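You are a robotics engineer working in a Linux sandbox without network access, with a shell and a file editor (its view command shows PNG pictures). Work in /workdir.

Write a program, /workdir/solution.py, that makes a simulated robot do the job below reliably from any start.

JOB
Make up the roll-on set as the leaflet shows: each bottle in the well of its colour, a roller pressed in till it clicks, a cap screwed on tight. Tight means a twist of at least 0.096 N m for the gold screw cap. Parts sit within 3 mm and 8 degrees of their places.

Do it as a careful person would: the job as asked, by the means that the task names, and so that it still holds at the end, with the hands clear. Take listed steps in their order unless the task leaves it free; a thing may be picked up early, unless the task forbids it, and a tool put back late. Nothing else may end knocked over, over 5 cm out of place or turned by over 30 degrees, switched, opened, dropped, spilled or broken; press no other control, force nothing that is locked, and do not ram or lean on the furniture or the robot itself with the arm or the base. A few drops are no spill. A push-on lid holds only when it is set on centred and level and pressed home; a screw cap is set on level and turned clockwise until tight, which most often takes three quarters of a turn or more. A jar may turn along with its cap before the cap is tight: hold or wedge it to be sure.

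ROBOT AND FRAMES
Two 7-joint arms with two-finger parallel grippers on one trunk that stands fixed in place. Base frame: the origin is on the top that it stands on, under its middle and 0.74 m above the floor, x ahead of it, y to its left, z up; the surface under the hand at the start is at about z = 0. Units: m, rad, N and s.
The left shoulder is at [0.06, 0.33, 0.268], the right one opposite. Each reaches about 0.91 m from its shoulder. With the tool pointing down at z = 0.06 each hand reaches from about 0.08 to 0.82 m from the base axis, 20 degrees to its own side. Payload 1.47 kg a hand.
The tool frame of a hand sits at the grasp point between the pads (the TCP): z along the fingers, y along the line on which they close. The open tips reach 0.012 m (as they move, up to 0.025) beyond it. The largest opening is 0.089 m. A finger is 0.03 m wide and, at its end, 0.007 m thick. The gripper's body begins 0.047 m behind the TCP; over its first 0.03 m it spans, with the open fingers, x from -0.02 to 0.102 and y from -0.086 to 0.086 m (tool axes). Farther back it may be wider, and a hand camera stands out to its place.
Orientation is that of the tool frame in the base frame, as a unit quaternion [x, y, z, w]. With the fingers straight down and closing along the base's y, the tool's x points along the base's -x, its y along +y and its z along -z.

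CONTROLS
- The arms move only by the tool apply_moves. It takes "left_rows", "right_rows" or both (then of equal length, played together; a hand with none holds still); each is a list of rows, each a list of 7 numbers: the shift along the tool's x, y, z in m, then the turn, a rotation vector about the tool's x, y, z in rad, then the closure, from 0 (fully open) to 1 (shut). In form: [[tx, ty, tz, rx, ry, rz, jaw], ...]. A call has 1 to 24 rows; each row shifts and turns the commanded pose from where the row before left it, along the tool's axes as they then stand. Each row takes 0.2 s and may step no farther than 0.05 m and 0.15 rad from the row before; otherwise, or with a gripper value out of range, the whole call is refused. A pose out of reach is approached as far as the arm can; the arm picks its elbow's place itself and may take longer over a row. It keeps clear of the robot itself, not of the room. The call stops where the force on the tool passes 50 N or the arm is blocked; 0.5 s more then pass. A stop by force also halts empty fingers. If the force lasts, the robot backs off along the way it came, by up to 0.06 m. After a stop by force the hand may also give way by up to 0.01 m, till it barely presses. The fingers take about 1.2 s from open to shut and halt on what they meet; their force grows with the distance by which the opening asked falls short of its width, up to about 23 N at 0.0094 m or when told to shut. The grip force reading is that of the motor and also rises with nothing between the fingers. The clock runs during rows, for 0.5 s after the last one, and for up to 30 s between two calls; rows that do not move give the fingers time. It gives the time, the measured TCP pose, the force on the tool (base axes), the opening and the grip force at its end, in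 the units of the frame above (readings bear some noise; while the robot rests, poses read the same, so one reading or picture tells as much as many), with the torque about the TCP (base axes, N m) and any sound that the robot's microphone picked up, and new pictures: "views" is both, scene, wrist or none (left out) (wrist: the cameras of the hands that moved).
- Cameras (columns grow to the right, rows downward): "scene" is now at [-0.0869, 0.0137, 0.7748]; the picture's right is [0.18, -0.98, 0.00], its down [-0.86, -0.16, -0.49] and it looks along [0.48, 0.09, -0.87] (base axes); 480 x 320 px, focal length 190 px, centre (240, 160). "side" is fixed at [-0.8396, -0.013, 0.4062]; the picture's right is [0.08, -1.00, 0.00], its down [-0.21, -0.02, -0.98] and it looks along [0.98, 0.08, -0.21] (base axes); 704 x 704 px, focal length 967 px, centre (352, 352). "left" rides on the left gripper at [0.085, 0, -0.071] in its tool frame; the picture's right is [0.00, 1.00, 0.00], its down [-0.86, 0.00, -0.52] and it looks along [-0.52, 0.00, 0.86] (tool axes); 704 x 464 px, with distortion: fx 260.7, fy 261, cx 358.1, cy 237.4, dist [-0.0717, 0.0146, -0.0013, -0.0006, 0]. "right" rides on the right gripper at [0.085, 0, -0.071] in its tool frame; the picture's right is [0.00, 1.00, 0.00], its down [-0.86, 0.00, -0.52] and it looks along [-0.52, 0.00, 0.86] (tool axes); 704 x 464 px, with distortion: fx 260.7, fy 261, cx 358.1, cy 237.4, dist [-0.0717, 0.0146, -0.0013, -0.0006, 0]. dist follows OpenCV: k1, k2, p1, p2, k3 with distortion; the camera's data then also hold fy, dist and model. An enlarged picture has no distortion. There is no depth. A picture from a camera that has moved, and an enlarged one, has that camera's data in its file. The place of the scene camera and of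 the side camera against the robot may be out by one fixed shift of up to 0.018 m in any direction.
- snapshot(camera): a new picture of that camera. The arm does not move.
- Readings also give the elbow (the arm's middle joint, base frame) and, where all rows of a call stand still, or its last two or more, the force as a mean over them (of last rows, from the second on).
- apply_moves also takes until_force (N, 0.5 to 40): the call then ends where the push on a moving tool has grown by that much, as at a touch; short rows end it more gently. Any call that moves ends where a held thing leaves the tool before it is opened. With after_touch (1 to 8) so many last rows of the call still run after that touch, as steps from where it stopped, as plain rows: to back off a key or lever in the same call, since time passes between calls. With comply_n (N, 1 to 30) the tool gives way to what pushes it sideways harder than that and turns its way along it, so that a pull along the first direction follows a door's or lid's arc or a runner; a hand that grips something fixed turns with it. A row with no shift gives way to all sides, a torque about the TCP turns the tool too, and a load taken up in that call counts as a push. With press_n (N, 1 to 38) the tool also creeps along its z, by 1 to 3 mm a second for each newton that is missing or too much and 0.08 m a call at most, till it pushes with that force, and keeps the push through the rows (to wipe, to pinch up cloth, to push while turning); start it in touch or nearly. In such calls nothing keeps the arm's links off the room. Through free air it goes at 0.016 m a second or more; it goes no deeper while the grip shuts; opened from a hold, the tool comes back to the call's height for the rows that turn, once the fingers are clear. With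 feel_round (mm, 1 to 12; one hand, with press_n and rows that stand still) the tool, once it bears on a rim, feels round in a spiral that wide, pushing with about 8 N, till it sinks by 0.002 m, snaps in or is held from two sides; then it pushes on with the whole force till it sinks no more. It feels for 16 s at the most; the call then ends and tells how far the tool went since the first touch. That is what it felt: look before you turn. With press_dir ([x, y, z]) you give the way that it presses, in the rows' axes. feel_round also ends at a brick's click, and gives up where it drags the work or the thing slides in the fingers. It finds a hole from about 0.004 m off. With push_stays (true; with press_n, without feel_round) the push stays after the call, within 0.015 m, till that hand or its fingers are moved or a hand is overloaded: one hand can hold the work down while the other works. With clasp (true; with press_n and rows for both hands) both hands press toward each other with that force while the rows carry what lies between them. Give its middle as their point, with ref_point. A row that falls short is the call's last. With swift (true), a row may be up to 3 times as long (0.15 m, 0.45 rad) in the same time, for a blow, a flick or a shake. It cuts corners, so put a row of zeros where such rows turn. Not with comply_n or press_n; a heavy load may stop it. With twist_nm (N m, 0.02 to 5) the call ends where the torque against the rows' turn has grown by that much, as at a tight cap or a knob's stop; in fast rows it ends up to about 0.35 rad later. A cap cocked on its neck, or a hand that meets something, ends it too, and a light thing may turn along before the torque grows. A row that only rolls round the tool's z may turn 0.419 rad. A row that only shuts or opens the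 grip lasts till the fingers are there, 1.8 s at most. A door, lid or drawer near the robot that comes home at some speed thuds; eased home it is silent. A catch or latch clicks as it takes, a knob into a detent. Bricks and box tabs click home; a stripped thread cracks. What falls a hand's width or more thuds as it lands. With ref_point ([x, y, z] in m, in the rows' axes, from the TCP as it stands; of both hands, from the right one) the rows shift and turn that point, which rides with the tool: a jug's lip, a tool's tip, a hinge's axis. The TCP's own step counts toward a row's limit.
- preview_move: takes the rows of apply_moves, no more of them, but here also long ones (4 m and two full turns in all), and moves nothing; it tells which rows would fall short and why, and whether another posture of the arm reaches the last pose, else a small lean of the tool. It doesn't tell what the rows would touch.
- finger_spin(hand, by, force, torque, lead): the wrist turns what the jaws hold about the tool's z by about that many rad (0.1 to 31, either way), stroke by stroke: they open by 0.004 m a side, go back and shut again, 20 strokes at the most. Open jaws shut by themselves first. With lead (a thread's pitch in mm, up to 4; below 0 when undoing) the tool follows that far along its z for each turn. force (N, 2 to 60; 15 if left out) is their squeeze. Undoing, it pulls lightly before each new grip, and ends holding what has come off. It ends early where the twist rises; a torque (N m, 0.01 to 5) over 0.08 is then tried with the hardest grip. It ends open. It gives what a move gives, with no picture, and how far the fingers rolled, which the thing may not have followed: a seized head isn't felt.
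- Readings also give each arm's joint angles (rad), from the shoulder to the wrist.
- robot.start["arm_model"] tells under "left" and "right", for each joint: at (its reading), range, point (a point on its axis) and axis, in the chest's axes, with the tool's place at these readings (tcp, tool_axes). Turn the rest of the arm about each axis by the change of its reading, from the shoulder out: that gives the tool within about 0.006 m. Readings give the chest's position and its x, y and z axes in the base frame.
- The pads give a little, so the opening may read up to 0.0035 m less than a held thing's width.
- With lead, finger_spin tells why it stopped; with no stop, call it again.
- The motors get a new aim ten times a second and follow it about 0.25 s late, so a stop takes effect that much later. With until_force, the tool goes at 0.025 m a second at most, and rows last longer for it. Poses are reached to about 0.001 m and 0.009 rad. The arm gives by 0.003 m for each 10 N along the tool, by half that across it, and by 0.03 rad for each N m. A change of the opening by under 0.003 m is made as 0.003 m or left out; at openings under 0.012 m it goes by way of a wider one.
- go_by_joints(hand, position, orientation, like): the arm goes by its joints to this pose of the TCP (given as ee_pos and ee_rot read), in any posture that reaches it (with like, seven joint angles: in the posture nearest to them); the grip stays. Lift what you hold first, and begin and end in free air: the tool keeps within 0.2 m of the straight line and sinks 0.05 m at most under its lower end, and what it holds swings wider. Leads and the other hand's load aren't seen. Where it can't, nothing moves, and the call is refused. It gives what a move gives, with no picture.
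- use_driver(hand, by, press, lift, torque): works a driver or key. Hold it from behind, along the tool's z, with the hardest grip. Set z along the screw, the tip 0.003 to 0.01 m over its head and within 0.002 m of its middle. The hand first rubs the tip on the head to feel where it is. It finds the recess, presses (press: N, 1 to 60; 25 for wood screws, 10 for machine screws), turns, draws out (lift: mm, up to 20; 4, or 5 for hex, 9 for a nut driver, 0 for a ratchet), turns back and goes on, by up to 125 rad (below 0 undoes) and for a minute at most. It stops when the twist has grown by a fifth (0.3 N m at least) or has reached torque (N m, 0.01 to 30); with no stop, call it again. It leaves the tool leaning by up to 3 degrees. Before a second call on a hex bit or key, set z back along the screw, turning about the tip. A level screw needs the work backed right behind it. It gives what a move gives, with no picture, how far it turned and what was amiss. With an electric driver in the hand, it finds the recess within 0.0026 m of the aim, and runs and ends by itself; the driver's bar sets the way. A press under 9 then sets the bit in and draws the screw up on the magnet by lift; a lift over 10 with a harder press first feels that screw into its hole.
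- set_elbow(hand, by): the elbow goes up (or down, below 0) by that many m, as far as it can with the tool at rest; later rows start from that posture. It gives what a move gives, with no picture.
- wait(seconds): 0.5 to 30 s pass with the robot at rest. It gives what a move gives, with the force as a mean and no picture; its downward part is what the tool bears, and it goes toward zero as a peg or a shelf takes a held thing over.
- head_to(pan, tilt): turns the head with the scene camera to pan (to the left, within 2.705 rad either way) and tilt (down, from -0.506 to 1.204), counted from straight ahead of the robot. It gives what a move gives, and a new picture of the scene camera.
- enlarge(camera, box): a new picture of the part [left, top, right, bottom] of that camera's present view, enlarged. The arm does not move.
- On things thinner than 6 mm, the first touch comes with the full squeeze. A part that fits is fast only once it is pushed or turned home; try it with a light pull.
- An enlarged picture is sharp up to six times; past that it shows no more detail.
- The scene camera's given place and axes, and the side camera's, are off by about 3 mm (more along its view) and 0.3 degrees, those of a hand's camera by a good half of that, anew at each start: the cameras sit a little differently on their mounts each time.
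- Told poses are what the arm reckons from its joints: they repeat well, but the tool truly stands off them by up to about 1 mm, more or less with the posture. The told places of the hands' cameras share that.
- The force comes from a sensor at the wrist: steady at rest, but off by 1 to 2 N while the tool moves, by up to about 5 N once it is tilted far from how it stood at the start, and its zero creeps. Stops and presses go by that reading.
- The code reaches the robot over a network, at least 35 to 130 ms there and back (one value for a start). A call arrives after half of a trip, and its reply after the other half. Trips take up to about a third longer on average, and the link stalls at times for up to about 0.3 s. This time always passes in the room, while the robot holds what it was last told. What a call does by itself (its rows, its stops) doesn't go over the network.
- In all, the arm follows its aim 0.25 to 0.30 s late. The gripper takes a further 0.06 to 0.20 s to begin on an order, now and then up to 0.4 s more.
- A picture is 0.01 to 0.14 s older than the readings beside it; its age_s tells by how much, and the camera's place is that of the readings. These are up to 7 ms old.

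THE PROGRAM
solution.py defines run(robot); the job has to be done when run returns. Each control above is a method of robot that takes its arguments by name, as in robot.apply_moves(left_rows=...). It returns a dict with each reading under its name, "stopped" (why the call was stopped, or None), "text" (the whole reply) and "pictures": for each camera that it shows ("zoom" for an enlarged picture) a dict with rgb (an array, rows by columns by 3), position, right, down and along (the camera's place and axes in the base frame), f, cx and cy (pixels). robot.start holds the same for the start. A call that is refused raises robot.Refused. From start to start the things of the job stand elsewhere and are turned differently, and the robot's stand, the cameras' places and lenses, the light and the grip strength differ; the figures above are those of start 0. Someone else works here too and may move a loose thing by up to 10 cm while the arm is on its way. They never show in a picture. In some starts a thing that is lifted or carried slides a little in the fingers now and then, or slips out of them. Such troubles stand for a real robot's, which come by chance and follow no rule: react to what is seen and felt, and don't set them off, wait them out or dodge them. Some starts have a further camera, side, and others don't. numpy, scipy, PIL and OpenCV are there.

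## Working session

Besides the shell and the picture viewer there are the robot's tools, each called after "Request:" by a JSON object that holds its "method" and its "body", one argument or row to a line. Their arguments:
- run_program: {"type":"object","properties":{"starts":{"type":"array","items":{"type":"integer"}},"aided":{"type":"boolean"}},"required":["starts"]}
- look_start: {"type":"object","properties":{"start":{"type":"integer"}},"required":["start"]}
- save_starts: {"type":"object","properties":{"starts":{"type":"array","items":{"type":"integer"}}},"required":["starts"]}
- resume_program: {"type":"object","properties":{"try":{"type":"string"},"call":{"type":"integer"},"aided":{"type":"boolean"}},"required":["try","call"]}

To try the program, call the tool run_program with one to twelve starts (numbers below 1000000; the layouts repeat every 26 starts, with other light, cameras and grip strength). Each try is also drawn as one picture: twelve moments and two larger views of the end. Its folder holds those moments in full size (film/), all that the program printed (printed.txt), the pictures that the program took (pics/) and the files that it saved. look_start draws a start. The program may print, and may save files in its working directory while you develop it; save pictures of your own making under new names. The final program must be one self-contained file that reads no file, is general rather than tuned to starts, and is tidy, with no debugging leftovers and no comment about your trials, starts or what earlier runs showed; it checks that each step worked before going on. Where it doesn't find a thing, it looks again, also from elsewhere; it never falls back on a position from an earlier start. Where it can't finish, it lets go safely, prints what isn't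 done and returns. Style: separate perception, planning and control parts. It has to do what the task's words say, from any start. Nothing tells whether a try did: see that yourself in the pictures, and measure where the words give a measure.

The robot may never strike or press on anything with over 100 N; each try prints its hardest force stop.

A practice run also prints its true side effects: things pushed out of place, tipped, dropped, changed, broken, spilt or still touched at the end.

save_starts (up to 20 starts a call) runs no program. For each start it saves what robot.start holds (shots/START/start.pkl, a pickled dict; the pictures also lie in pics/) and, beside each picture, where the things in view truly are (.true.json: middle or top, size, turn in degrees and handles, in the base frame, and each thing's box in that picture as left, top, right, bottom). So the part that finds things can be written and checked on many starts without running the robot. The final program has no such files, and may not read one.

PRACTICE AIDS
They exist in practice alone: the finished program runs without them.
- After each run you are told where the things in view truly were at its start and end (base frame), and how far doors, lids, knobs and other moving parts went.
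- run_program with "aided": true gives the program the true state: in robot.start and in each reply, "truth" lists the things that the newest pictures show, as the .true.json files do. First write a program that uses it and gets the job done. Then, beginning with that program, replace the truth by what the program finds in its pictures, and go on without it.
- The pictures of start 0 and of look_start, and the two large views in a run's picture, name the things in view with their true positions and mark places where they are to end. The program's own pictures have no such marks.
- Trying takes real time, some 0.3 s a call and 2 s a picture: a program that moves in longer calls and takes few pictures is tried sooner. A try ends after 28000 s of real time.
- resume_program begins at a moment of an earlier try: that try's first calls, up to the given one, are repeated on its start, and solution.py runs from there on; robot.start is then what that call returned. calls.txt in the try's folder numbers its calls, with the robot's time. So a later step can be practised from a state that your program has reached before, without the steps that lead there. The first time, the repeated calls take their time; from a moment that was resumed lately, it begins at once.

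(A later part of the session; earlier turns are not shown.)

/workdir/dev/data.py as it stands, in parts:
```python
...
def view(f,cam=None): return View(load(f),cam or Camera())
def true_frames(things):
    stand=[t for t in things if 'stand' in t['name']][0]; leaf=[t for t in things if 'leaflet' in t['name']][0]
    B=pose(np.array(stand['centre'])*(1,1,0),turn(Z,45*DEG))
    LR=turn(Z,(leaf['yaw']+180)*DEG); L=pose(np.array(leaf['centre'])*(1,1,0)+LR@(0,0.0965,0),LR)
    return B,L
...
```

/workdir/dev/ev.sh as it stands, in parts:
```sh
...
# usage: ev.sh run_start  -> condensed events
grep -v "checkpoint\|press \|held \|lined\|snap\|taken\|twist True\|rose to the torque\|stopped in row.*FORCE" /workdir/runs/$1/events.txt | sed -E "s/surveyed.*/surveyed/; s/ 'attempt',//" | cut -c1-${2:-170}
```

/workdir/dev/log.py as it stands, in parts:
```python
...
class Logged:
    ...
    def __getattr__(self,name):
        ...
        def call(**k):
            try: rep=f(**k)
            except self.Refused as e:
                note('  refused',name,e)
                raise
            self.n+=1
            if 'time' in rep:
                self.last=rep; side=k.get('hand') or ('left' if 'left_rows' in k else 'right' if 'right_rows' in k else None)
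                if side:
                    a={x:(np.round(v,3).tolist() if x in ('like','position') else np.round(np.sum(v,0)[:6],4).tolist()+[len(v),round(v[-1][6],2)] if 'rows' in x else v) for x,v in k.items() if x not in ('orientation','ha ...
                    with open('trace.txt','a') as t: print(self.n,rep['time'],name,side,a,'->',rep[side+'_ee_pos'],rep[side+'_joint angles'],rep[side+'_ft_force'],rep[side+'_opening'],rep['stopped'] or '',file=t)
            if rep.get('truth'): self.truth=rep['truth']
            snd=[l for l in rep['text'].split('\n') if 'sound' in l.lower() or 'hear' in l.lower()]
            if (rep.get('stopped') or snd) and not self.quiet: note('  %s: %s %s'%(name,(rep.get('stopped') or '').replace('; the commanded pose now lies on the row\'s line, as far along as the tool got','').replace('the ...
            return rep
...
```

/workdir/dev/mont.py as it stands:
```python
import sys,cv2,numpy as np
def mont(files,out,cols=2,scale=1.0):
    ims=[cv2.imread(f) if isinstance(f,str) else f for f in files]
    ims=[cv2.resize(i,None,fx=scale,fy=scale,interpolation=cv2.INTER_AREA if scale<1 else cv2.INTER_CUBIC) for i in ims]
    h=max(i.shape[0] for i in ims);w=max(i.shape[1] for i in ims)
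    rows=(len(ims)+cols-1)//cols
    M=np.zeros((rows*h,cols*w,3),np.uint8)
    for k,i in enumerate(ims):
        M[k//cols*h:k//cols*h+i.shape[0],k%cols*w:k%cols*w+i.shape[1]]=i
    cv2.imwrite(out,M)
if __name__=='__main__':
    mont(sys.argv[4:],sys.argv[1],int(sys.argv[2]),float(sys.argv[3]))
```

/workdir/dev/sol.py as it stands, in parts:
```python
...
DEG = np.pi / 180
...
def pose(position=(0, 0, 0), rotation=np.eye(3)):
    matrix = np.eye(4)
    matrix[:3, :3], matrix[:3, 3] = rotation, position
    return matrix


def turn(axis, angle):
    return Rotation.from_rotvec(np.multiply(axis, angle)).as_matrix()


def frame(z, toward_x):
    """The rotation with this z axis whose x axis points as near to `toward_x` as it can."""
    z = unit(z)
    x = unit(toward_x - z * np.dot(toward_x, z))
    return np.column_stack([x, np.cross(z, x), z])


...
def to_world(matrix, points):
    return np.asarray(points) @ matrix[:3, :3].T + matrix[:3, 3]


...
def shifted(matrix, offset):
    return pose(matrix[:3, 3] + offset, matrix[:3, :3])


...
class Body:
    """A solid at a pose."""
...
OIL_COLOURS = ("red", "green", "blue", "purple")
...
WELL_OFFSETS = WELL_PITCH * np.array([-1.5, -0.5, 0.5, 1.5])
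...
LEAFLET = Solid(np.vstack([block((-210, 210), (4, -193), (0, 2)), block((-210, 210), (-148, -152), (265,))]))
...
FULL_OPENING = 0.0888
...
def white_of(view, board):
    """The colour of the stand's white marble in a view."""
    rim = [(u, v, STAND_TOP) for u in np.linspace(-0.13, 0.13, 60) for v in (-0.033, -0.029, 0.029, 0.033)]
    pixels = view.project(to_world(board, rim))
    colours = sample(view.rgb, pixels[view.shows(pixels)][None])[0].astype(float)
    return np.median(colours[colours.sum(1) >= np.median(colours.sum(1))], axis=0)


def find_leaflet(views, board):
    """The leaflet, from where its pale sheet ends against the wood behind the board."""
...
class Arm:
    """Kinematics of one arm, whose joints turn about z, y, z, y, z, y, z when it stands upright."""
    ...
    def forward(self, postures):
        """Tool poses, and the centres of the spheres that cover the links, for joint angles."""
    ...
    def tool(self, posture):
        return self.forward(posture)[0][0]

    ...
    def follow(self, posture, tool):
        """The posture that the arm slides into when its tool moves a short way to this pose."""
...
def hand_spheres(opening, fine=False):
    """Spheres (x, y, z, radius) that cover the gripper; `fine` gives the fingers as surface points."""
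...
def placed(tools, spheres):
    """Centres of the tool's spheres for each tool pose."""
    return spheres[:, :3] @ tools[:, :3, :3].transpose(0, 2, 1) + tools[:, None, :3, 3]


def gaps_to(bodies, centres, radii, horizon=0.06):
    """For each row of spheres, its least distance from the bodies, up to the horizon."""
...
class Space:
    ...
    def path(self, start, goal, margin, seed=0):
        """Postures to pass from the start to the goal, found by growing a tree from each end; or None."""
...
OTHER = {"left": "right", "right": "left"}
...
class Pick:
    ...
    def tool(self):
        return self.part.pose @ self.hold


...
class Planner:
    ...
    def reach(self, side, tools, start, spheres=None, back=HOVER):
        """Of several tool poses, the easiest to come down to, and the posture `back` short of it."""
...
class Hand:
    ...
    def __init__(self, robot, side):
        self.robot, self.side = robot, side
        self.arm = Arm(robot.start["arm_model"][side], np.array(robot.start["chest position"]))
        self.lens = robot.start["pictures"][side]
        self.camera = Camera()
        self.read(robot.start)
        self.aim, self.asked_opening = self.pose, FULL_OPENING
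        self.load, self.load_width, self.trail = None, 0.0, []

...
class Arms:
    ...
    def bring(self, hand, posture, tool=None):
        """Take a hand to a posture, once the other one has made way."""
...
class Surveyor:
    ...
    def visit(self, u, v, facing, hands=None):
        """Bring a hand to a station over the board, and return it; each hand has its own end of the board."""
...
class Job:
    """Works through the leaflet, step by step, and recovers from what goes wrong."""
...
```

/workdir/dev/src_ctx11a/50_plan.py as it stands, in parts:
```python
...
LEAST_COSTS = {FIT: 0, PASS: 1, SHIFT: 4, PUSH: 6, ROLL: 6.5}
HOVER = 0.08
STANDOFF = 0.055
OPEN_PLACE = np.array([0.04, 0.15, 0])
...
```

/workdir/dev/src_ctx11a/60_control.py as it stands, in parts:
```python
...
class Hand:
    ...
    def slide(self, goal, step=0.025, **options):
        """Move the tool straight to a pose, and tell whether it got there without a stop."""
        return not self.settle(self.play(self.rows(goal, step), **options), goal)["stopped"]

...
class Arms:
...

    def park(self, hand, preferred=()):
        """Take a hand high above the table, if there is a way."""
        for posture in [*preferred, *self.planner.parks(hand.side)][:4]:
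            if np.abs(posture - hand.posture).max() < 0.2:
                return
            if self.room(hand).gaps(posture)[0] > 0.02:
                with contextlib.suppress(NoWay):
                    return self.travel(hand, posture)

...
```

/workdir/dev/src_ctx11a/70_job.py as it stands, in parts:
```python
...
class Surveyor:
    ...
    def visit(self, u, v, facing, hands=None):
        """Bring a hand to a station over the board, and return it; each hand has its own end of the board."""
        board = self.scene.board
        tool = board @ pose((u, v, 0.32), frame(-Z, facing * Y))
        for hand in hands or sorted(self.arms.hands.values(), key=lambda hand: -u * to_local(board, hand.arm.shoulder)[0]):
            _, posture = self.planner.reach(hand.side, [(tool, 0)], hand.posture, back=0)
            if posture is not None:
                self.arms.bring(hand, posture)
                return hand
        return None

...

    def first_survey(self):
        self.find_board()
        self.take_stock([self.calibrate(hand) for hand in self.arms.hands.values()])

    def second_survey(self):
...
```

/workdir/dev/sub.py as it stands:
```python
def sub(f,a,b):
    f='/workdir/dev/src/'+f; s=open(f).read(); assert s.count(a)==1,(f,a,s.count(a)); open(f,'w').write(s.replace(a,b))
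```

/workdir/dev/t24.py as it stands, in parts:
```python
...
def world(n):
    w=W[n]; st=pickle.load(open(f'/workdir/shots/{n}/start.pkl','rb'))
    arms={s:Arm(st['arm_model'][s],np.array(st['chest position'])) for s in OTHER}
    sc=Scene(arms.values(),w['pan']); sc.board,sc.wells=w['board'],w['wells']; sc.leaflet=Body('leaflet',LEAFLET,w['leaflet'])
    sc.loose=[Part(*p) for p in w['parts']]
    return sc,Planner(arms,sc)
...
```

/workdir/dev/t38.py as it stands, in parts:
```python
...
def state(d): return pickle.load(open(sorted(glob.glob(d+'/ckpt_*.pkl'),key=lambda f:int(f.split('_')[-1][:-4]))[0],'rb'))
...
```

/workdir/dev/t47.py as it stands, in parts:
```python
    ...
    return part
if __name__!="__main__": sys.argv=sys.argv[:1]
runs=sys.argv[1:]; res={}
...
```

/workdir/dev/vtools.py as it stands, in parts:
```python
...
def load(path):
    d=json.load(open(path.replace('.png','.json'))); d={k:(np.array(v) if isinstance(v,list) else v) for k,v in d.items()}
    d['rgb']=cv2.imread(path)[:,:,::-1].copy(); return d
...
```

View /workdir/runs/056_start1004/film.png

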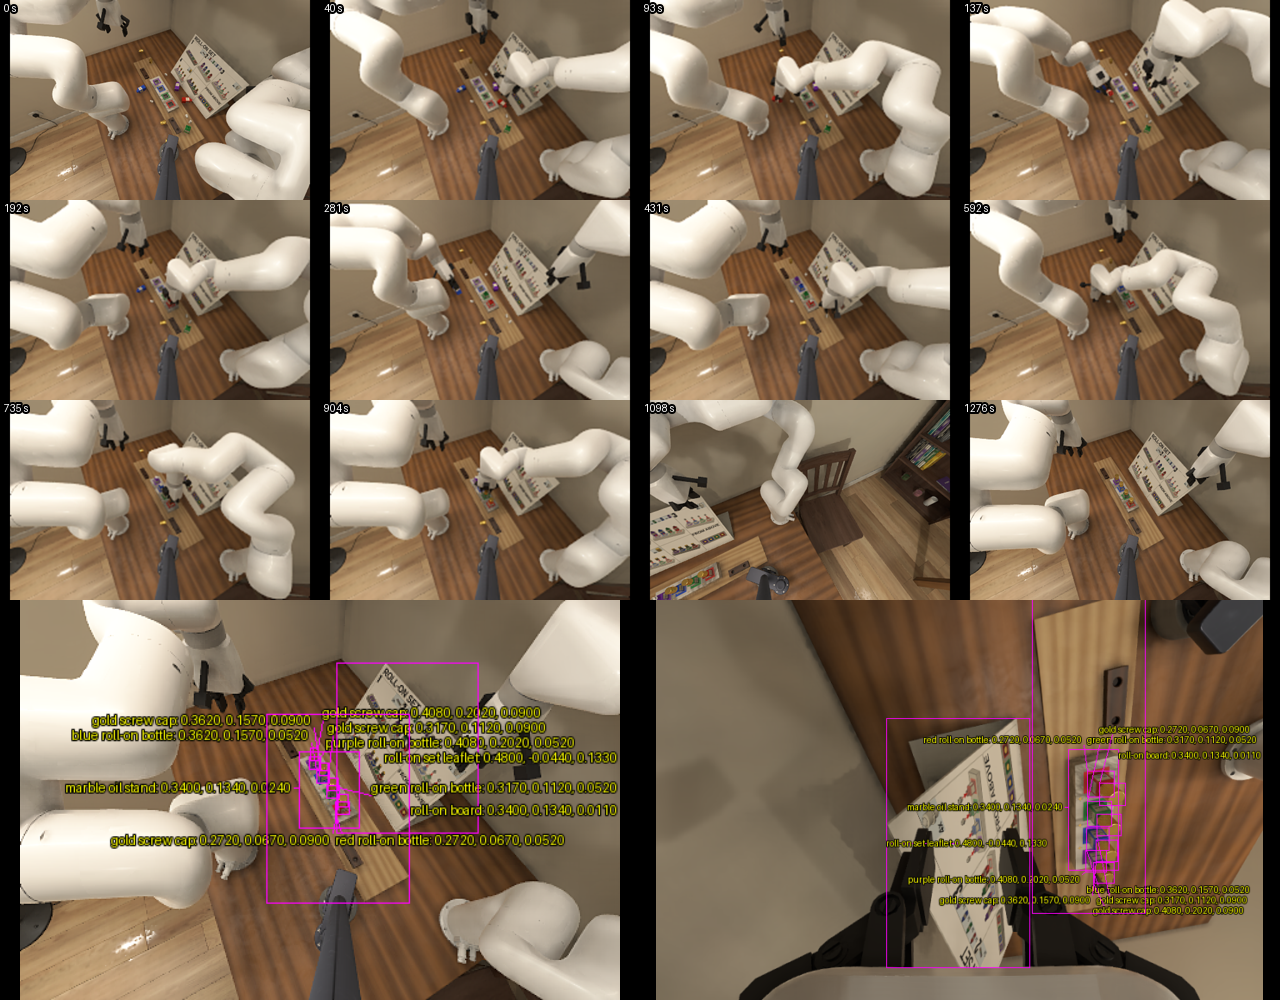

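```bash
cd /workdir/dev; export OMP_NUM_THREADS=1; cat > t49.py <<'E'
from data import *
import os
d='/workdir/runs/'+sys.argv[1]; B=pose((0.339,0.134,0),turn(Z,45*DEG))
for f in sorted(glob.glob(d+'/pics/*_left.png')+glob.glob(d+'/pics/*_right.png'),key=lambda f:int(os.path.basename(f).split('_')[0])):
    v=view(f)
    try: v.white=white_of(v,B)
    except Exception: continue
    if v.pose[:3,2]@B[:3,1]<0: continue
    L=find_leaflet([v],B)
    print(os.path.basename(f),L and (to_world(L.pose,(0,-0.0965,0)).round(3),round(np.arctan2(L.pose[1,0],L.pose[0,0])/DEG-180,1)))
E
python t49.py 056_start1004 2>/dev/null; cat vtools.py | head -20
```

```text
031_left.png (array([ 0.482, -0.043, -0.   ]), np.float64(-137.6))
041_right.png (array([ 0.478, -0.044,  0.   ]), np.float64(-137.7))
093_left.png (array([ 0.482, -0.043, -0.   ]), np.float64(-137.7))
105_right.png (array([ 0.478, -0.044,  0.   ]), np.float64(-137.7))
141_left.png (array([ 0.482, -0.043, -0.   ]), np.float64(-137.6))
145_right.png (array([ 0.478, -0.044,  0.   ]), np.float64(-137.7))
469_left.png (array([ 0.482, -0.043,  0.   ]), np.float64(-137.6))
473_right.png (array([ 0.478, -0.044,  0.   ]), np.float64(-137.7))
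505_left.png (array([ 0.482, -0.043,  0.   ]), np.float64(-137.6))
512_right.png (array([ 0.478, -0.044,  0.   ]), np.float64(-137.7))
673_left.png (array([ 0.482, -0.043,  0.   ]), np.float64(-137.7))
676_right.png (array([ 0.478, -0.043,  0.   ]), np.float64(-137.7))
743_left.png (array([ 0.482, -0.043,  0.   ]), np.float64(-137.6))
746_right.png (array([ 0.478, -0.043,  0.   ]), np.float64(-137.7))
import numpy as np, json, cv2
np.set_printoptions(precision=4,suppress=True,linewidth=200)
def load(path):
    d=json.load(open(path.replace('.png','.json'))); d={k:(np.array(v) if isinstance(v,list) else v) for k,v in d.items()}
    d['rgb']=cv2.imread(path)[:,:,::-1].copy(); return d
def Kd(p): return np.array([[p['f'],0,p['cx']],[0,p.get('fy',p['f']),p['cy']],[0,0,1.]]), np.array(p.get('dist',np.zeros(5)),float)
def ray(p,uv):
    K,D=Kd(p); n=cv2.undistortPoints(np.array(uv,float).reshape(-1,1,2),K,D).reshape(-1,2)
    d=n[:,:1]*p['right']+n[:,1:]*p['down']+p['along']; return d/np.linalg.norm(d,axis=1,keepdims=True)
def plane(p,uv,z):
    d=ray(p,uv); return p['position']+d*((z-p['position'][2])/d[:,2:])
def proj(p,X):
    K,D=Kd(p); c=(np.array(X,float).reshape(-1,3)-p['position'])@np.array([p['right'],p['down'],p['along']]).T
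    uv=cv2.projectPoints(c,np.zeros(3),np.zeros(3),K,D)[0].reshape(-1,2)
    uv[(c[:,2]<0.02)|(np.hypot(c[:,0],c[:,1])>2*c[:,2])]=np.nan; return uv
def tri(*a):
    A=np.zeros((3,3));b=np.zeros(3)
    for p,uv in a:
        d=ray(p,uv)[0]; M=np.eye(3)-np.outer(d,d); A+=M;b+=M@p['position']
    X=np.linalg.solve(A,b); return X,[np.linalg.norm(proj(p,X)[0]-uv).round(1) for p,uv in a]
```

```bash
cd /workdir; python - <<'E'
from PIL import Image
import glob
F=sorted(glob.glob('runs/056_start1004/film/*.png')); print(Image.open(F[0]).size)
W=Image.new('RGB',(1600,1200))
for i,f in enumerate(F):
    im=Image.open(f).convert('RGB'); w,h=im.size
    W.paste(im.crop((int(w*.42),int(h*.05),int(w*.92),int(h*.8))).resize((400,400),Image.LANCZOS),((i%4)*400,(i//4)*400))
W.save('dev/m1.png')
E
```

```text
(640, 400)
```

View /workdir/dev/m1.png

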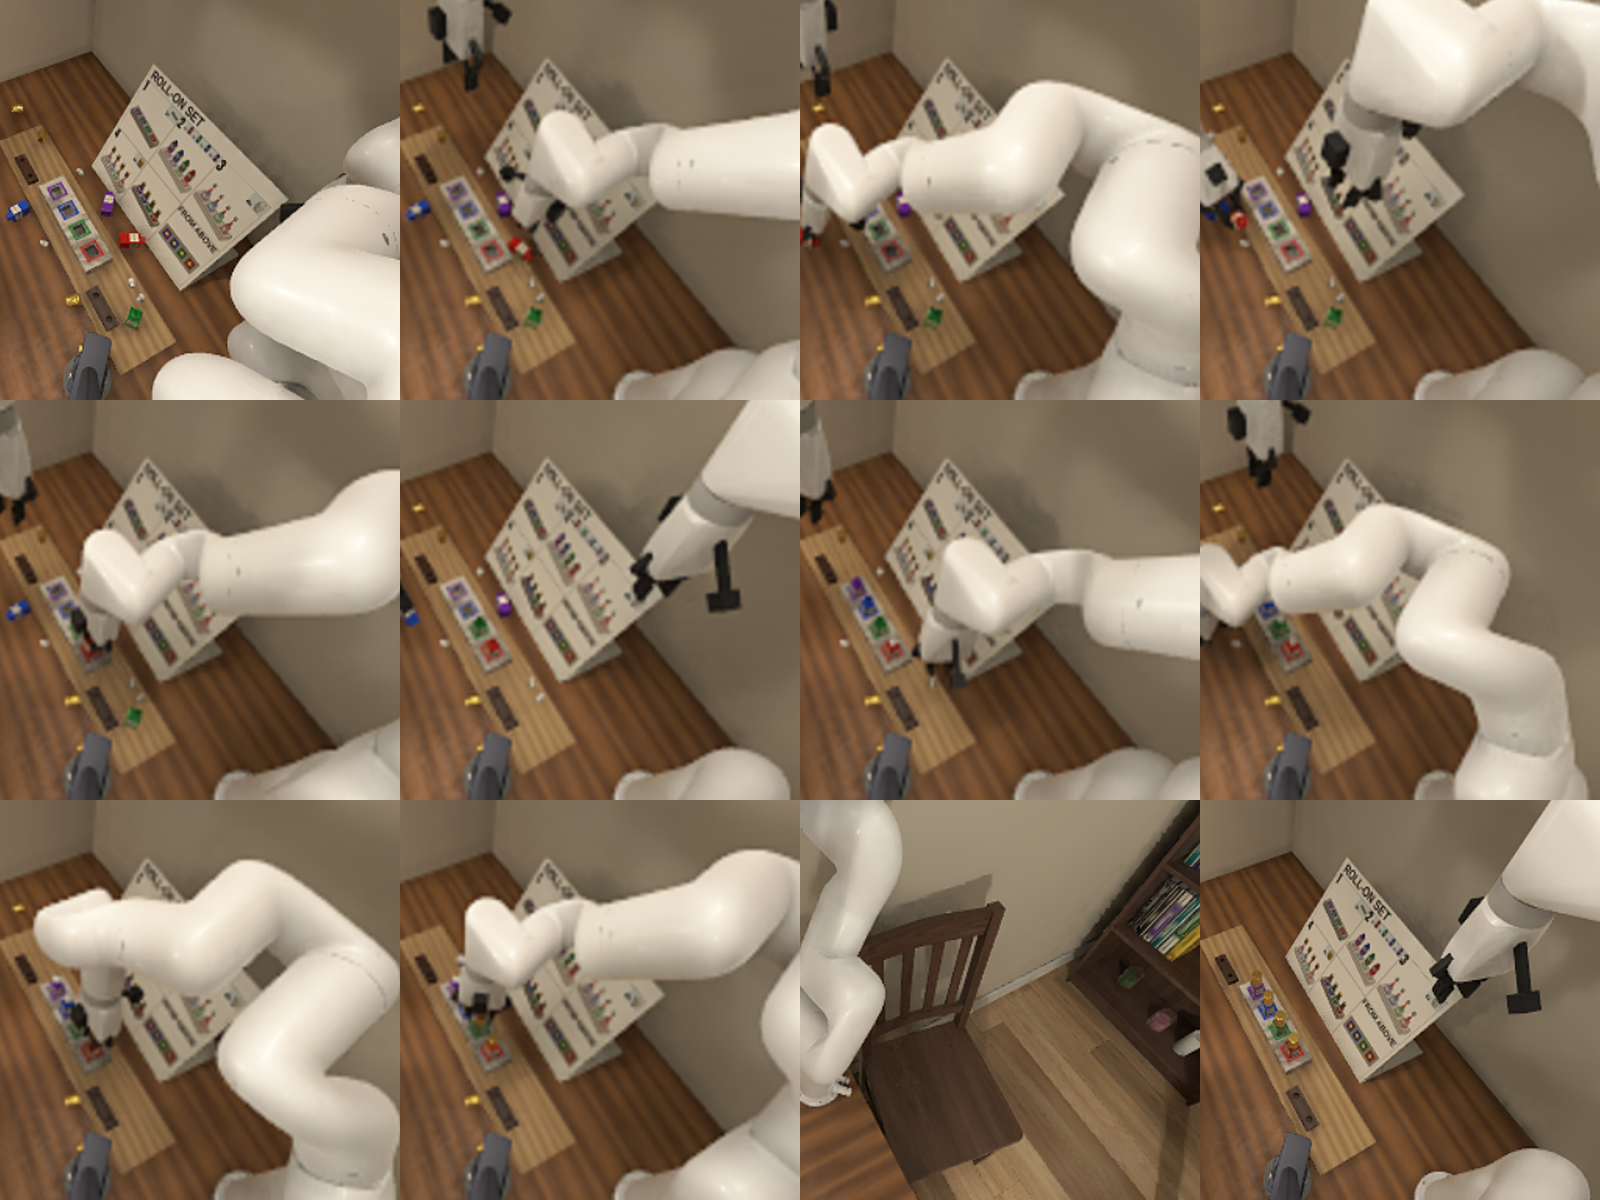

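Request:
{"method": "save_starts", "body": {
  "starts": [1004]
}}

```text
shots/1004: start.pkl, pics/000_scene.true.json, pics/000_right.true.json, pics/000_left.true.json, pics/000_side.true.json
```

```bash
cd /workdir; head -32 runs/056_start1004/calls.txt; ls runs/056_start1004/pics | grep png | head -14; ls shots | tr '\n' ' '; python - <<'E'
import pickle,glob,numpy as np
np.set_printoptions(precision=3,suppress=True,linewidth=200)
for f in sorted(glob.glob('/workdir/shots/*/start.pkl'),key=lambda f:int(f.split('/')[-2])):
    s=pickle.load(open(f,'rb')); print(f.split('/')[-2],np.array(s['left_ee_pos']),np.array(s['right_ee_pos']),np.array(s['right_ee_rot']),np.array(s['right_joint angles']))
E
```

```text
1 1.8 s go_by_joints
2 1.8 s snapshot
3 3.9 s go_by_joints
4 3.9 s snapshot
5 4.0 s enlarge
6 4.1 s snapshot
7 9.1 s go_by_joints
8 9.1 s snapshot
9 9.2 s enlarge
10 9.3 s snapshot
11 10.8 s go_by_joints
12 10.8 s snapshot
13 11.0 s enlarge
14 11.1 s enlarge
15 11.2 s enlarge
16 11.2 s enlarge
17 11.3 s enlarge
18 12.1 s go_by_joints
19 12.2 s snapshot
20 12.6 s enlarge
21 12.6 s enlarge
22 12.7 s enlarge
23 12.8 s enlarge
24 12.8 s enlarge
25 12.9 s enlarge
26 12.9 s enlarge
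27 13.0 s enlarge
28 17.1 s go_by_joints
29 17.1 s snapshot
30 17.3 s enlarge
31 17.4 s enlarge
32 17.5 s enlarge
000_left.png
000_right.png
000_scene.png
000_side.png
002_left.png
004_left.png
005_zoom.png
006_left.png
009_right.png
010_zoom.png
011_right.png
013_left.png
014_zoom.png
015_zoom.png
0 1 10 1004 11 12 13 14 15 16 17 18 19 2 20 21 22 23 24 25 3 4 5 6 7 8 9 0 [0.366 0.282 0.324] [ 0.39  -0.041  0.326] [0.001 1.    0.001 0.   ] [ 0.63  -0.14   0.084  1.913  0.012  1.368 -2.431]
1 [0.468 0.395 0.281] [0.39  0.037 0.347] [0. 1. 0. 0.] [ 0.728  0.054  0.113  1.637 -0.007  1.452 -2.299]
2 [0.458 0.47  0.257] [ 0.462 -0.022  0.342] [0. 1. 0. 0.] [ 0.503  0.098  0.161  1.599 -0.016  1.445 -2.477]
3 [0.37  0.279 0.315] [ 0.503 -0.018  0.302] [ 0.     1.     0.    -0.001] [ 0.241  0.237  0.435  1.555 -0.101  1.372 -2.459]
4 [0.465 0.441 0.273] [ 0.463 -0.019  0.277] [ 0.     1.     0.    -0.001] [ 0.45   0.106  0.22   1.773 -0.024  1.264 -2.466]
5 [0.447 0.292 0.264] [ 0.369 -0.129  0.319] [-0.002  1.     0.001  0.   ] [ 0.969 -0.4   -0.323  2.152 -0.126  1.372 -2.449]
6 [0.405 0.347 0.297] [ 0.514 -0.018  0.308] [-0.001  1.     0.     0.   ] [ 0.232  0.278  0.443  1.489 -0.119  1.403 -2.463]
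7 [0.403 0.404 0.307] [ 0.39  -0.037  0.325] [0.    1.    0.    0.001] [ 0.634 -0.131  0.086  1.906  0.01   1.365 -2.424]
8 [0.392 0.246 0.276] [ 0.383 -0.082  0.342] [0. 1. 0. 0.] [ 0.787 -0.243 -0.115  1.969 -0.028  1.415 -2.461]
9 [0.359 0.366 0.317] [ 0.463 -0.019  0.339] [0.    1.    0.    0.001] [ 0.508  0.106  0.161  1.599 -0.017  1.438 -2.471]
10 [0.36  0.291 0.338] [ 0.463 -0.011  0.329] [0. 1. 0. 0.] [ 0.522  0.12   0.161  1.607 -0.019  1.415 -2.457]
11 [0.422 0.353 0.286] [ 0.462 -0.013  0.302] [-0.001  1.     0.     0.   ] [ 0.518  0.113  0.159  1.693 -0.019  1.335 -2.461]
12 [0.319 0.229 0.366] [ 0.374 -0.12   0.305] [-0.001  1.     0.     0.002] [ 0.946 -0.365 -0.298  2.166 -0.11   1.325 -2.45 ]
13 [0.374 0.402 0.309] [ 0.461 -0.037  0.356] [0.001 1.    0.    0.   ] [ 0.501  0.07   0.136  1.595 -0.01   1.478 -2.503]
14 [0.403 0.396 0.28 ] [ 0.39  -0.035  0.334] [0. 1. 0. 0.] [ 0.656 -0.122  0.07   1.871  0.009  1.393 -2.417]
15 [0.353 0.171 0.359] [ 0.379 -0.1    0.361] [ 0.002  1.     0.001 -0.002] [ 0.838 -0.286 -0.182  1.951 -0.047  1.475 -2.468]
16 [0.38  0.264 0.296] [ 0.327 -0.33   0.295] [0. 1. 0. 0.] [-1.147 -1.101  0.677  2.417  0.599  1.691  2.426]
17 [0.367 0.282 0.318] [ 0.461 -0.043  0.343] [0. 1. 0. 0.] [ 0.508  0.051  0.117  1.655 -0.005  1.436 -2.515]
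18 [0.413 0.381 0.33 ] [ 0.501 -0.031  0.276] [ 0.     1.    -0.001  0.001] [ 0.211  0.206  0.431  1.67  -0.093  1.285 -2.482]
19 [0.485 0.341 0.286] [ 0.457 -0.073  0.266] [0. 1. 0. 0.] [ 0.496 -0.012  0.079  1.946  0.002  1.21  -2.569]
20 [0.427 0.176 0.309] [ 0.327 -0.33   0.309] [ 0.     1.    -0.001  0.   ] [ 0.948 -0.963 -0.583  2.395 -0.469  1.618 -2.578]
21 [0.415 0.365 0.291] [ 0.489 -0.036  0.354] [0. 1. 0. 0.] [ 0.232  0.166  0.415  1.492 -0.068  1.497 -2.492]
22 [0.277 0.667 0.302] [ 0.388 -0.057  0.29 ] [-0.001  1.    -0.002  0.001] [ 0.679 -0.175  0.016  2.051 -0.002  1.265 -2.449]
23 [0.237 0.689 0.355] [0.463 0.002 0.314] [0. 1. 0. 0.] [ 0.539  0.148  0.166  1.616 -0.024  1.379 -2.435]
24 [0.369 0.279 0.357] [ 0.386 -0.069  0.355] [0. 1. 0. 0.] [ 0.682 -0.206 -0.007  1.895 -0.002  1.45  -2.464]
25 [0.466 0.369 0.307] [ 0.485 -0.099  0.287] [0.    1.    0.    0.001] [ 0.379  0.017  0.12   1.85  -0.002  1.272 -2.641]
1004 [0.441 0.427 0.337] [ 0.327 -0.33   0.216] [ 0.001  1.     0.001 -0.001] [-0.972 -1.042  0.754  2.641  0.639  1.431  2.51 ]
```

```bash
cd /workdir/dev; export OMP_NUM_THREADS=1; cat > t50.py <<'E'
from data import *
class Fake:
    class Refused(Exception): pass
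    def __init__(s,start): s.start=start; s.state=dict(start); s.moves=[]; s.arms={x:Arm(start['arm_model'][x],np.array(start['chest position'])) for x in OTHER}
    def put(s,side,q):
        s.moves.append((side,np.array(s.state[side+'_joint angles']),q)); T=s.arms[side].tool(q)
        s.state.update({side+'_joint angles':q,side+'_ee_pos':T[:3,3],side+'_ee_rot':Rotation.from_matrix(T[:3,:3]).as_quat(),'stopped':None}); return dict(s.state)
    def go_by_joints(s,hand,position,like,orientation): return s.put(hand,np.array(like))
    def apply_moves(s,**k):
        side='left' if 'left_rows' in k else 'right'; q=np.array(s.state[side+'_joint angles']); T=s.arms[side].tool(q)
        for r in k[side+'_rows']: T=T@pose(r[:3],turn(np.array(r[3:6]),1))
        return s.put(side,s.arms[side].follow(q,T))
def trial(n,verbose=False,drop=0):
    st=pickle.load(open(f'/workdir/shots/{n}/start.pkl','rb'))
    things={}
    for f in glob.glob(f'/workdir/shots/{n}/pics/*.true.json'):
        t=json.load(open(f)); things.update({x['name']:x for x in (t['things'] if isinstance(t,dict) else t)})
    B,L=true_frames(list(things.values())); leaf=Body('l',LEAFLET,L)
    R=Fake(st); job=Job(R); S=job.surveyor
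    if hasattr(job.arms,'rise'):
        for h in job.hands.values(): job.arms.rise(h)
    hand=job.hands['left']; _,q=job.surveyor.planner.reach('left',[(pose((0.3,0.18,0.34),frame(-Z,-X)),0)],hand.posture,back=0); job.arms.bring(hand,q)
    job.scene.board=B; job.scene.wells=dict(zip(OIL_COLOURS,WELL_OFFSETS))
    for hand in job.hands.values():
        for station in sorted(S.STATIONS, key=lambda station: (-station[2], station[0] * hand.arm.shoulder[1] < 0)):
            if S.visit(*station,hands=[hand]): break
    out=[]
    for side,a,b in R.moves:
        Q=np.linspace(a,b,60); T,links=R.arms[side].forward(Q); sp=hand_spheres(FULL_OPENING)
        gh=gaps_to([leaf],placed(T,sp),sp[:,3],0.2); gl=gaps_to([leaf],links,Arm.CORNER_RADII,0.2)
        out.append(min(gh.min(),gl.min()))
        if verbose: print(side,a.round(2),b.round(2),'hand',gh.min().round(3),'links',gl.min().round(3),T[gh.argmin(),:3,3])
    print(n,'z',st['left_ee_pos'][2],st['right_ee_pos'][2],'gap mm',(np.array(out)*1e3).round())
if __name__=='__main__':
    for n in sys.argv[1:]: trial(n,len(sys.argv)==2)
E
python t50.py 1004; python t50.py $(seq 0 25)
```

```text
left [-0.56 -0.3   0.26  2.03  0.08  1.41  2.82] [-0.84 -1.15  0.7   2.23  0.66  1.88  2.86] hand 0.165 links 0.2 [0.3  0.18 0.34]
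left [-0.84 -1.15  0.7   2.23  0.66  1.88  2.86] [-0.24 -0.32  0.25  2.09  0.08  1.36  2.34] hand 0.165 links 0.2 [0.3  0.18 0.34]
right [-0.97 -1.04  0.75  2.64  0.64  1.43  2.51] [ 1.09 -0.31  0.15  2.09  0.05  1.36 -1.14] hand -0.016 links 0.11 [ 0.3304 -0.2408  0.2545]
1004 z 0.3371 0.2158 gap mm [165. 165. -16.]
0 z 0.3241 0.3258 gap mm [185. 155. 118.]
1 z 0.2808 0.3472 gap mm [ 50. 153. 153. 158.  50.]
2 z 0.2568 0.3416 gap mm [183. 183. 184.  92.]
3 z 0.3152 0.3022 gap mm [178. 154.  49.]
4 z 0.2726 0.2772 gap mm [175. 175. 199.  52.]
5 z 0.2641 0.3186 gap mm [169. 173. 127.]
6 z 0.2972 0.3083 gap mm [177. 155.  38.]
7 z 0.3067 0.3246 gap mm [179. 179. 118.]
8 z 0.2764 0.3417 gap mm [196. 189. 141.]
9 z 0.3172 0.3392 gap mm [182. 163.  89.]
10 z 0.3376 0.3293 gap mm [164. 153.  73.]
11 z 0.2862 0.3022 gap mm [158. 155.  51.]
12 z 0.3659 0.3054 gap mm [200. 178. 102.]
13 z 0.3092 0.3556 gap mm [164. 164. 185.  75.]
14 z 0.2798 0.3337 gap mm [158. 158. 158. 107.]
15 z 0.3592 0.3606 gap mm [164. 162. 105.]
16 z 0.2956 0.2954 gap mm [158. 154.  30. 161.]
17 z 0.3182 0.3425 gap mm [168. 156.  62.]
18 z 0.3298 0.2757 gap mm [174. 162.  20.]
19 z 0.2861 0.2659 gap mm [200. 170.  74.]
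20 z 0.309 0.3094 gap mm [154. 186.  66.]
21 z 0.2912 0.3542 gap mm [159. 152.  74.]
22 z 0.3019 0.2897 gap mm [163. 163. 181.  65.]
23 z 0.3555 0.3143 gap mm [188. 188. 183.  98.]
24 z 0.3568 0.3547 gap mm [169. 168. 111.]
25 z 0.3071 0.2871 gap mm [183. 183.   8.]
```

```bash
cd /workdir/dev; python - <<'E'
from sub import sub
sub('60_control.py','''    def park(self, hand, preferred=()):''','''    def rise(self, hand):
        """Lift a hand straight up, clear of whatever may stand beside it on the table."""
        if hand.pose[2, 3] < CLEAR_HEIGHT:
            hand.slide(shifted(hand.aim, (CLEAR_HEIGHT - hand.pose[2, 3]) * Z))

    def park(self, hand, preferred=()):''')
sub('70_job.py','''    def first_survey(self):
''','''    def first_survey(self):
        for hand in self.arms.hands.values():
            self.arms.rise(hand)
''')
sub('70_job.py','pose((u, v, 0.32), frame','pose((u, v, CLEAR_HEIGHT), frame')
sub('50_plan.py','''HOVER = 0.08
''','''CLEAR_HEIGHT = 0.32
HOVER = 0.08
''')
E
./build.sh; export OMP_NUM_THREADS=1; python t50.py 1004; python t50.py $(seq 0 25)
```

```text
right [-0.97 -1.04  0.75  2.64  0.64  1.43  2.51] [-1.02 -0.99  0.6   2.36  0.49  1.67  2.53] hand 0.013 links 0.11 [ 0.3265 -0.3307  0.2156]
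left [-0.56 -0.3   0.26  2.03  0.08  1.41  2.82] [-0.84 -1.15  0.7   2.23  0.66  1.88  2.86] hand 0.165 links 0.2 [0.3  0.18 0.34]
left [-0.84 -1.15  0.7   2.23  0.66  1.88  2.86] [-0.24 -0.32  0.25  2.09  0.08  1.36  2.34] hand 0.165 links 0.2 [0.3  0.18 0.34]
right [-1.02 -0.99  0.6   2.36  0.49  1.67  2.53] [ 0.26 -0.68  0.28  2.23  0.23  1.54  0.66] hand 0.049 links 0.161 [ 0.3265 -0.3305  0.3198]
right [ 0.26 -0.68  0.28  2.23  0.23  1.54  0.66] [ 1.09 -0.31  0.15  2.09  0.05  1.36 -1.14] hand 0.137 links 0.161 [ 0.2832 -0.1331  0.3625]
1004 z 0.3371 0.2158 gap mm [ 13. 165. 165.  49. 137.]
0 z 0.3241 0.3258 gap mm [185. 155. 118.]
1 z 0.2808 0.3472 gap mm [164.  50. 153. 153. 158.  50.]
2 z 0.2568 0.3416 gap mm [200. 183. 183. 184.  92.]
3 z 0.3152 0.3022 gap mm [182.  49. 179. 154.  58.]
4 z 0.2726 0.2772 gap mm [200.  52. 175. 175. 199.  73.]
5 z 0.2641 0.3186 gap mm [169. 127. 180. 173. 128.]
6 z 0.2972 0.3083 gap mm [200.  38. 177. 155.  44.]
7 z 0.3067 0.3246 gap mm [200. 179. 179. 118.]
8 z 0.2764 0.3417 gap mm [196. 200. 189. 141.]
9 z 0.3172 0.3392 gap mm [200. 182. 163.  89.]
10 z 0.3376 0.3293 gap mm [164. 153.  73.]
11 z 0.2862 0.3022 gap mm [166.  51. 158. 155.  60.]
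12 z 0.3659 0.3054 gap mm [102. 200. 178. 109.]
13 z 0.3092 0.3556 gap mm [200. 164. 164. 185.  75.]
14 z 0.2798 0.3337 gap mm [200. 158. 158. 158. 107.]
15 z 0.3592 0.3606 gap mm [164. 162. 105.]
16 z 0.2956 0.2954 gap mm [158.  30. 158. 154.  42. 161. 161.]
17 z 0.3182 0.3425 gap mm [196. 168. 156.  62.]
18 z 0.3298 0.2757 gap mm [ 20. 174. 162.  42.]
19 z 0.2861 0.2659 gap mm [200.  74. 200. 172. 101.]
20 z 0.309 0.3094 gap mm [157.  73. 153. 186.  72.]
21 z 0.2912 0.3542 gap mm [199. 161. 152.  74.]
22 z 0.3019 0.2897 gap mm [200.  65. 163. 163. 181.  80.]
23 z 0.3555 0.3143 gap mm [ 98. 188. 188. 183. 101.]
24 z 0.3568 0.3547 gap mm [169. 168. 111.]
25 z 0.3071 0.2871 gap mm [188.   8. 183. 183.  40.]
```

Request:
{"method": "save_starts", "body": {
  "starts": [2000,2001,2002,2003,2004,2005,2006,2007,2008,2009,2010,2011,2012,2013,2014,2015,2016,2017,2018,2019]
}}

```text
shots/2000: start.pkl, pics/000_scene.true.json, pics/000_right.true.json, pics/000_left.true.json, pics/000_side.true.json
shots/2001: start.pkl, pics/000_scene.true.json, pics/000_right.true.json, pics/000_left.true.json, pics/000_side.true.json
shots/2002: start.pkl, pics/000_scene.true.json, pics/000_right.true.json, pics/000_left.true.json, pics/000_side.true.json
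shots/2003: start.pkl, pics/000_scene.true.json, pics/000_right.true.json, pics/000_left.true.json, pics/000_side.true.json
shots/2004: start.pkl, pics/000_scene.true.json, pics/000_right.true.json, pics/000_left.true.json, pics/000_side.true.json
shots/2005: start.pkl, pics/000_scene.true.json, pics/000_right.true.json, pics/000_left.true.json, pics/000_side.true.json
shots/2006: start.pkl, pics/000_scene.true.json, pics/000_right.true.json, pics/000_left.true.json, pics/000_side.true.json
shots/2007: start.pkl, pics/000_scene.true.json, pics/000_right.true.json, pics/000_left.true.json, pics/000_side.true.json
shots/2008: start.pkl, pics/000_scene.true.json, pics/000_right.true.json, pics/000_left.true.json, pics/000_side.true.json
shots/2009: start.pkl, pics/000_scene.true.json, pics/000_right.true.json, pics/000_left.true.json, pics/000_side.true.json
shots/2010: start.pkl, pics/000_scene.true.json, pics/000_right.true.json, pics/000_left.true.json, pics/000_side.true.json
shots/2011: start.pkl, pics/000_scene.true.json, pics/000_right.true.json, pics/000_left.true.json, pics/000_side.true.json
shots/2012: start.pkl, pics/000_scene.true.json, pics/000_right.true.json, pics/000_left.true.json, pics/000_side.true.json
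shots/2013: start.pkl, pics/000_scene.true.json, pics/000_right.true.json, pics/000_left.true.json, pics/000_side.true.json
shots/2014: start.pkl, pics/000_scene.true.json, pics/000_right.true.json, pics/000_left.true.json, pics/000_side.true.json
shots/2015: start.pkl, pics/000_scene.true.json, pics/000_right.true.json, pics/000_left.true.json, pics/000_side.true.json
shots/2016: start.pkl, pics/000_scene.true.json, pics/000_right.true.json, pics/000_left.true.json, pics/000_side.true.json
shots/2017: start.pkl, pics/000_scene.true.json, pics/000_right.true.json, pics/000_left.true.json, pics/000_side.true.json
shots/2018: start.pkl, pics/000_scene.true.json, pics/000_right.true.json, pics/000_left.true.json, pics/000_side.true.json
shots/2019: start.pkl, pics/000_scene.true.json, pics/000_right.true.json, pics/000_left.true.json, pics/000_side.true.json
```

Request:
{"method": "save_starts", "body": {
  "starts": [2020,2021,2022,2023,2024,2025,2026,2027,2028,2029,2030,2031,2032,2033,2034,2035,2036,2037,2038,2039]
}}

```text
shots/2020: start.pkl, pics/000_scene.true.json, pics/000_right.true.json, pics/000_left.true.json, pics/000_side.true.json
shots/2021: start.pkl, pics/000_scene.true.json, pics/000_right.true.json, pics/000_left.true.json, pics/000_side.true.json
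shots/2022: start.pkl, pics/000_scene.true.json, pics/000_right.true.json, pics/000_left.true.json, pics/000_side.true.json
shots/2023: start.pkl, pics/000_scene.true.json, pics/000_right.true.json, pics/000_left.true.json, pics/000_side.true.json
shots/2024: start.pkl, pics/000_scene.true.json, pics/000_right.true.json, pics/000_left.true.json, pics/000_side.true.json
shots/2025: start.pkl, pics/000_scene.true.json, pics/000_right.true.json, pics/000_left.true.json, pics/000_side.true.json
shots/2026: start.pkl, pics/000_scene.true.json, pics/000_right.true.json, pics/000_left.true.json, pics/000_side.true.json
shots/2027: start.pkl, pics/000_scene.true.json, pics/000_right.true.json, pics/000_left.true.json, pics/000_side.true.json
shots/2028: start.pkl, pics/000_scene.true.json, pics/000_right.true.json, pics/000_left.true.json, pics/000_side.true.json
shots/2029: start.pkl, pics/000_scene.true.json, pics/000_right.true.json, pics/000_left.true.json, pics/000_side.true.json
start 2030: the simulator could not run this start; take another
shots/2031: start.pkl, pics/000_scene.true.json, pics/000_right.true.json, pics/000_left.true.json, pics/000_side.true.json
shots/2032: start.pkl, pics/000_scene.true.json, pics/000_right.true.json, pics/000_left.true.json, pics/000_side.true.json
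shots/2033: start.pkl, pics/000_scene.true.json, pics/000_right.true.json, pics/000_left.true.json, pics/000_side.true.json
shots/2034: start.pkl, pics/000_scene.true.json, pics/000_right.true.json, pics/000_left.true.json, pics/000_side.true.json
shots/2035: start.pkl, pics/000_scene.true.json, pics/000_right.true.json, pics/000_left.true.json, pics/000_side.true.json
shots/2036: start.pkl, pics/000_scene.true.json, pics/000_right.true.json, pics/000_left.true.json, pics/000_side.true.json
shots/2037: start.pkl, pics/000_scene.true.json, pics/000_right.true.json, pics/000_left.true.json, pics/000_side.true.json
shots/2038: start.pkl, pics/000_scene.true.json, pics/000_right.true.json, pics/000_left.true.json, pics/000_side.true.json
shots/2039: start.pkl, pics/000_scene.true.json, pics/000_right.true.json, pics/000_left.true.json, pics/000_side.true.json
```

```bash
cd /workdir/dev; export OMP_NUM_THREADS=1; python t50.py $(ls ../shots | grep '^20[0-9][0-9]$') 2>&1 | cut -c1-140; python - <<'E'
import pickle,glob,numpy as np
np.set_printoptions(precision=3,suppress=True,linewidth=200)
for f in sorted(glob.glob('/workdir/shots/20[0-9][0-9]/start.pkl')):
    s=pickle.load(open(f,'rb'))
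    if min(s['left_ee_pos'][2],s['right_ee_pos'][2])<0.265 or s['right_ee_pos'][1]<-0.2 or s['left_ee_pos'][1]>0.55: print(f.split('/')[-2],np.array(s['left_ee_pos']),np.array(s['left_ee_rot']),np.array(s['right_ee_pos']),np.array(s['right_joint angles']),s['head pan, tilt'])
E
```

```text
2000 z 0.3389 0.2821 gap mm [ 86. 169. 168. 105.]
2001 z 0.3164 0.286 gap mm [200.  98. 183. 183. 190. 115.]
2002 z 0.3641 0.3537 gap mm [185. 155.  80.]
2003 z 0.2715 0.3201 gap mm [200. 153. 155.  58.]
2004 z 0.3625 0.2656 gap mm [ 32. 183. 154.  59.]
2005 z 0.2976 0.3523 gap mm [199. 182. 154.  86.]
2006 z 0.3647 0.2804 gap mm [ 55. 175. 158.  75.]
2007 z 0.3489 0.2836 gap mm [ 52. 200. 173.  70.]
2008 z 0.2955 0.2581 gap mm [200.  18. 160. 153.  49.]
2009 z 0.3233 0.3593 gap mm [179. 179. 179.  84.]
2010 z 0.3313 0.3132 gap mm [128. 186. 189. 132.]
2011 z 0.3604 0.266 gap mm [ 54. 182. 158.  81.]
2012 z 0.343 0.2944 gap mm [ 42. 164. 153.  54.]
2013 z 0.3509 0.3157 gap mm [ 35. 159. 158. 159.  40.]
2014 z 0.3657 0.3394 gap mm [200. 178. 126.]
2015 z 0.3088 0.3122 gap mm [200.  78. 164. 164.  82.]
2016 z 0.2558 0.2879 gap mm [200.  26. 159. 158. 158.  42.]
2017 z 0.3224 0.2899 gap mm [ 91. 153. 162. 106.]
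2018 z 0.3121 0.3121 gap mm [200.  43. 165. 165.  49. 140.]
2019 z 0.3249 0.2789 gap mm [ 69. 168. 168. 193.  89.]
2020 z 0.3311 0.3514 gap mm [174. 174. 199.  88.]
2021 z 0.3437 0.301 gap mm [134. 176. 169. 138.]
2022 z 0.3474 0.216 gap mm [ 53. 194. 186.  71.]
2023 z 0.2873 0.3371 gap mm [200. 161. 161. 170. 105.]
2024 z 0.2785 0.2946 gap mm [174.  70. 158. 163. 181.  83.]
2025 z 0.314 0.3397 gap mm [200. 188. 188. 183.  67.]
2026 z 0.3424 0.3289 gap mm [169. 168.  92.]
2027 z 0.3485 0.3409 gap mm [183. 155.  93.]
2028 z 0.3563 0.3228 gap mm [185. 185. 190. 122.]
2029 z 0.2771 0.3417 gap mm [200. 154. 153. 158.  62.]
2031 z 0.3447 0.3351 gap mm [182. 174.  95.]
2032 z 0.3572 0.3024 gap mm [ 63. 175. 175. 199.  72.]
2033 z 0.3186 0.3103 gap mm [167. 120. 168. 173. 125.]
2034 z 0.3248 0.3058 gap mm [105. 177. 177. 187. 112.]
2035 z 0.3421 0.3457 gap mm [179. 179.  75.]
2036 z 0.3568 0.2961 gap mm [130. 200. 189. 139.]
2037 z 0.3556 0.2627 gap mm [ 66. 182. 158.  95.]
2038 z 0.347 0.2891 gap mm [ 37. 164. 164.  53.]
2039 z 0.3423 0.2609 gap mm [ 33. 158. 158. 159.  63.]
2008 [0.468 0.444 0.295] [0. 1. 0. 0.] [0.535 0.01  0.258] [ 0.319  0.403  0.386  1.457 -0.154  1.311 -2.426] [-0.209, 0.96]
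2016 [0.459 0.448 0.256] [ 0.     1.    -0.001 -0.001] [ 0.502 -0.003  0.288] [ 0.321  0.264  0.37   1.559 -0.098  1.339 -2.438] [0.065, 1.054]
2018 [0.433 0.388 0.312] [ 0.001  1.     0.001 -0.001] [ 0.326 -0.33   0.312] [-1.065 -1.028  0.625  2.377  0.529  1.679  2.492] [0.396, 1.08]
2022 [0.346 0.183 0.347] [ 0.     1.    -0.001  0.   ] [ 0.327 -0.33   0.216] [ 0.836 -0.949 -0.672  2.653 -0.545  1.354 -2.609] [0.162, 1.127]
2037 [0.356 0.297 0.356] [0.    1.    0.001 0.   ] [0.463 0.006 0.263] [ 0.545  0.166  0.164  1.742 -0.028  1.236 -2.428] [0.009, 1.087]
2039 [0.409 0.408 0.342] [0. 1. 0. 0.] [ 0.463 -0.007  0.261] [ 0.452  0.141  0.239  1.78  -0.035  1.225 -2.44 ] [0.099, 1.112]
```

```bash
cd /workdir; ls -d runs/0{37,38,39,47,51,53,54,55}_* | wc -l; cat runs/0{37,38,39,47,51,53,54,55}_*/events.txt | grep SETBACK | grep -v injected | sed -E "s/^#[0-9]+ t[0-9]+ r[0-9]+ SETBACK //; s/(left|right) (hand|arm)/\2/; s/(red|green|blue|purple) //; s/'attempt', //; s/'set_in', //" | sort | uniq -c | sort -rn | head -40
```

```text
73
     10 the hand missed the pale roller ['press_roller', 'fetch', 'take_up']
      9 the hand missed the gold cap ['screw_cap', 'fetch', 'take_up']
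      9 the hand missed the bottle ['seat_bottle', 'fetch', 'take_up']
      7 the gold cap did not go into its place ['screw_cap', 'feel_in', 'feel_in']
      7 the bottle left the hand ['seat_bottle', 'fetch', 'take_up', 'retreat', 'slide', 'settle']
      5 the gold cap left the hand ['screw_cap', 'fetch', 'take_up', 'retreat', 'slide', 'settle']
      5 the cap did not screw tight onto the bottle ['screw_cap']
      5 no pale roller was found ['press_roller', 'fetch', 'choose', 'loose']
      5 no bottle was found ['seat_bottle', 'fetch', 'choose', 'loose']
      4 the roller did not click into the bottle ['press_roller']
      4 no pale roller could be taken up ['press_roller', 'fetch']
      4 no gold cap was found ['screw_cap', 'fetch', 'choose', 'loose']
      3 the pale roller left the hand ['press_roller', 'line_up', 'bring', 'travel', '<genexpr>', 'go', 'settle']
      3 the pale roller left the hand ['press_roller', 'fetch', 'take_up', 'retreat', 'slide', 'settle']
      3 no gold cap could be taken up ['screw_cap', 'fetch']
      2 there is nothing under the gold cap ['screw_cap', 'feel_in', 'feel_in']
      2 the pale roller left the hand ['press_roller', 'fetch', 'pass_on', 'meet', 'bring', 'travel', '<genexpr>', 'go', 'settle']
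      2 the gold cap left the hand ['screw_cap', 'fetch', 'pass_on', 'meet', 'bring', 'travel', 'go', 'settle']
      2 the gold cap left the hand ['screw_cap', 'fetch', 'pass_on', 'meet', 'bring', 'travel', '<genexpr>', 'go', 'settle']
      1 there is no room to take up the bottle ['seat_bottle', 'fetch', 'choose']
      1 the pale roller left the hand ['press_roller', 'fetch', 'pass_on', 'meet', 'bring', 'travel', 'go', 'settle']
      1 the hand did not get the bottle ['seat_bottle', 'fetch', 'pass_on']
      1 the gold cap left the hand ['screw_cap', 'fetch', 'pass_on', 'meet', 'bring', 'travel', 'go', 'go', 'settle']
      1 the gold cap left the hand ['screw_cap', 'fetch', 'empty_hands', 'lay_down', 'slide', 'settle']
      1 the gold cap left the hand ['screw_cap', 'fetch', 'empty_hands', 'lay_down', 'bring', 'travel', 'go', 'settle']
      1 the cap fell off the bottle ['screw_cap']
      1 the bottle left the hand ['seat_bottle', 'line_up', 'bring', 'travel', '<genexpr>', 'go', 'settle']
      1 the bottle left the hand ['seat_bottle', 'fetch', 'pass_on', 'meet', 'bring', 'travel', '<genexpr>', 'go', 'settle']
      1 the bottle did not go into its place ['seat_bottle', 'feel_in']
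      1 no bottle could be taken up ['seat_bottle', 'fetch']
```

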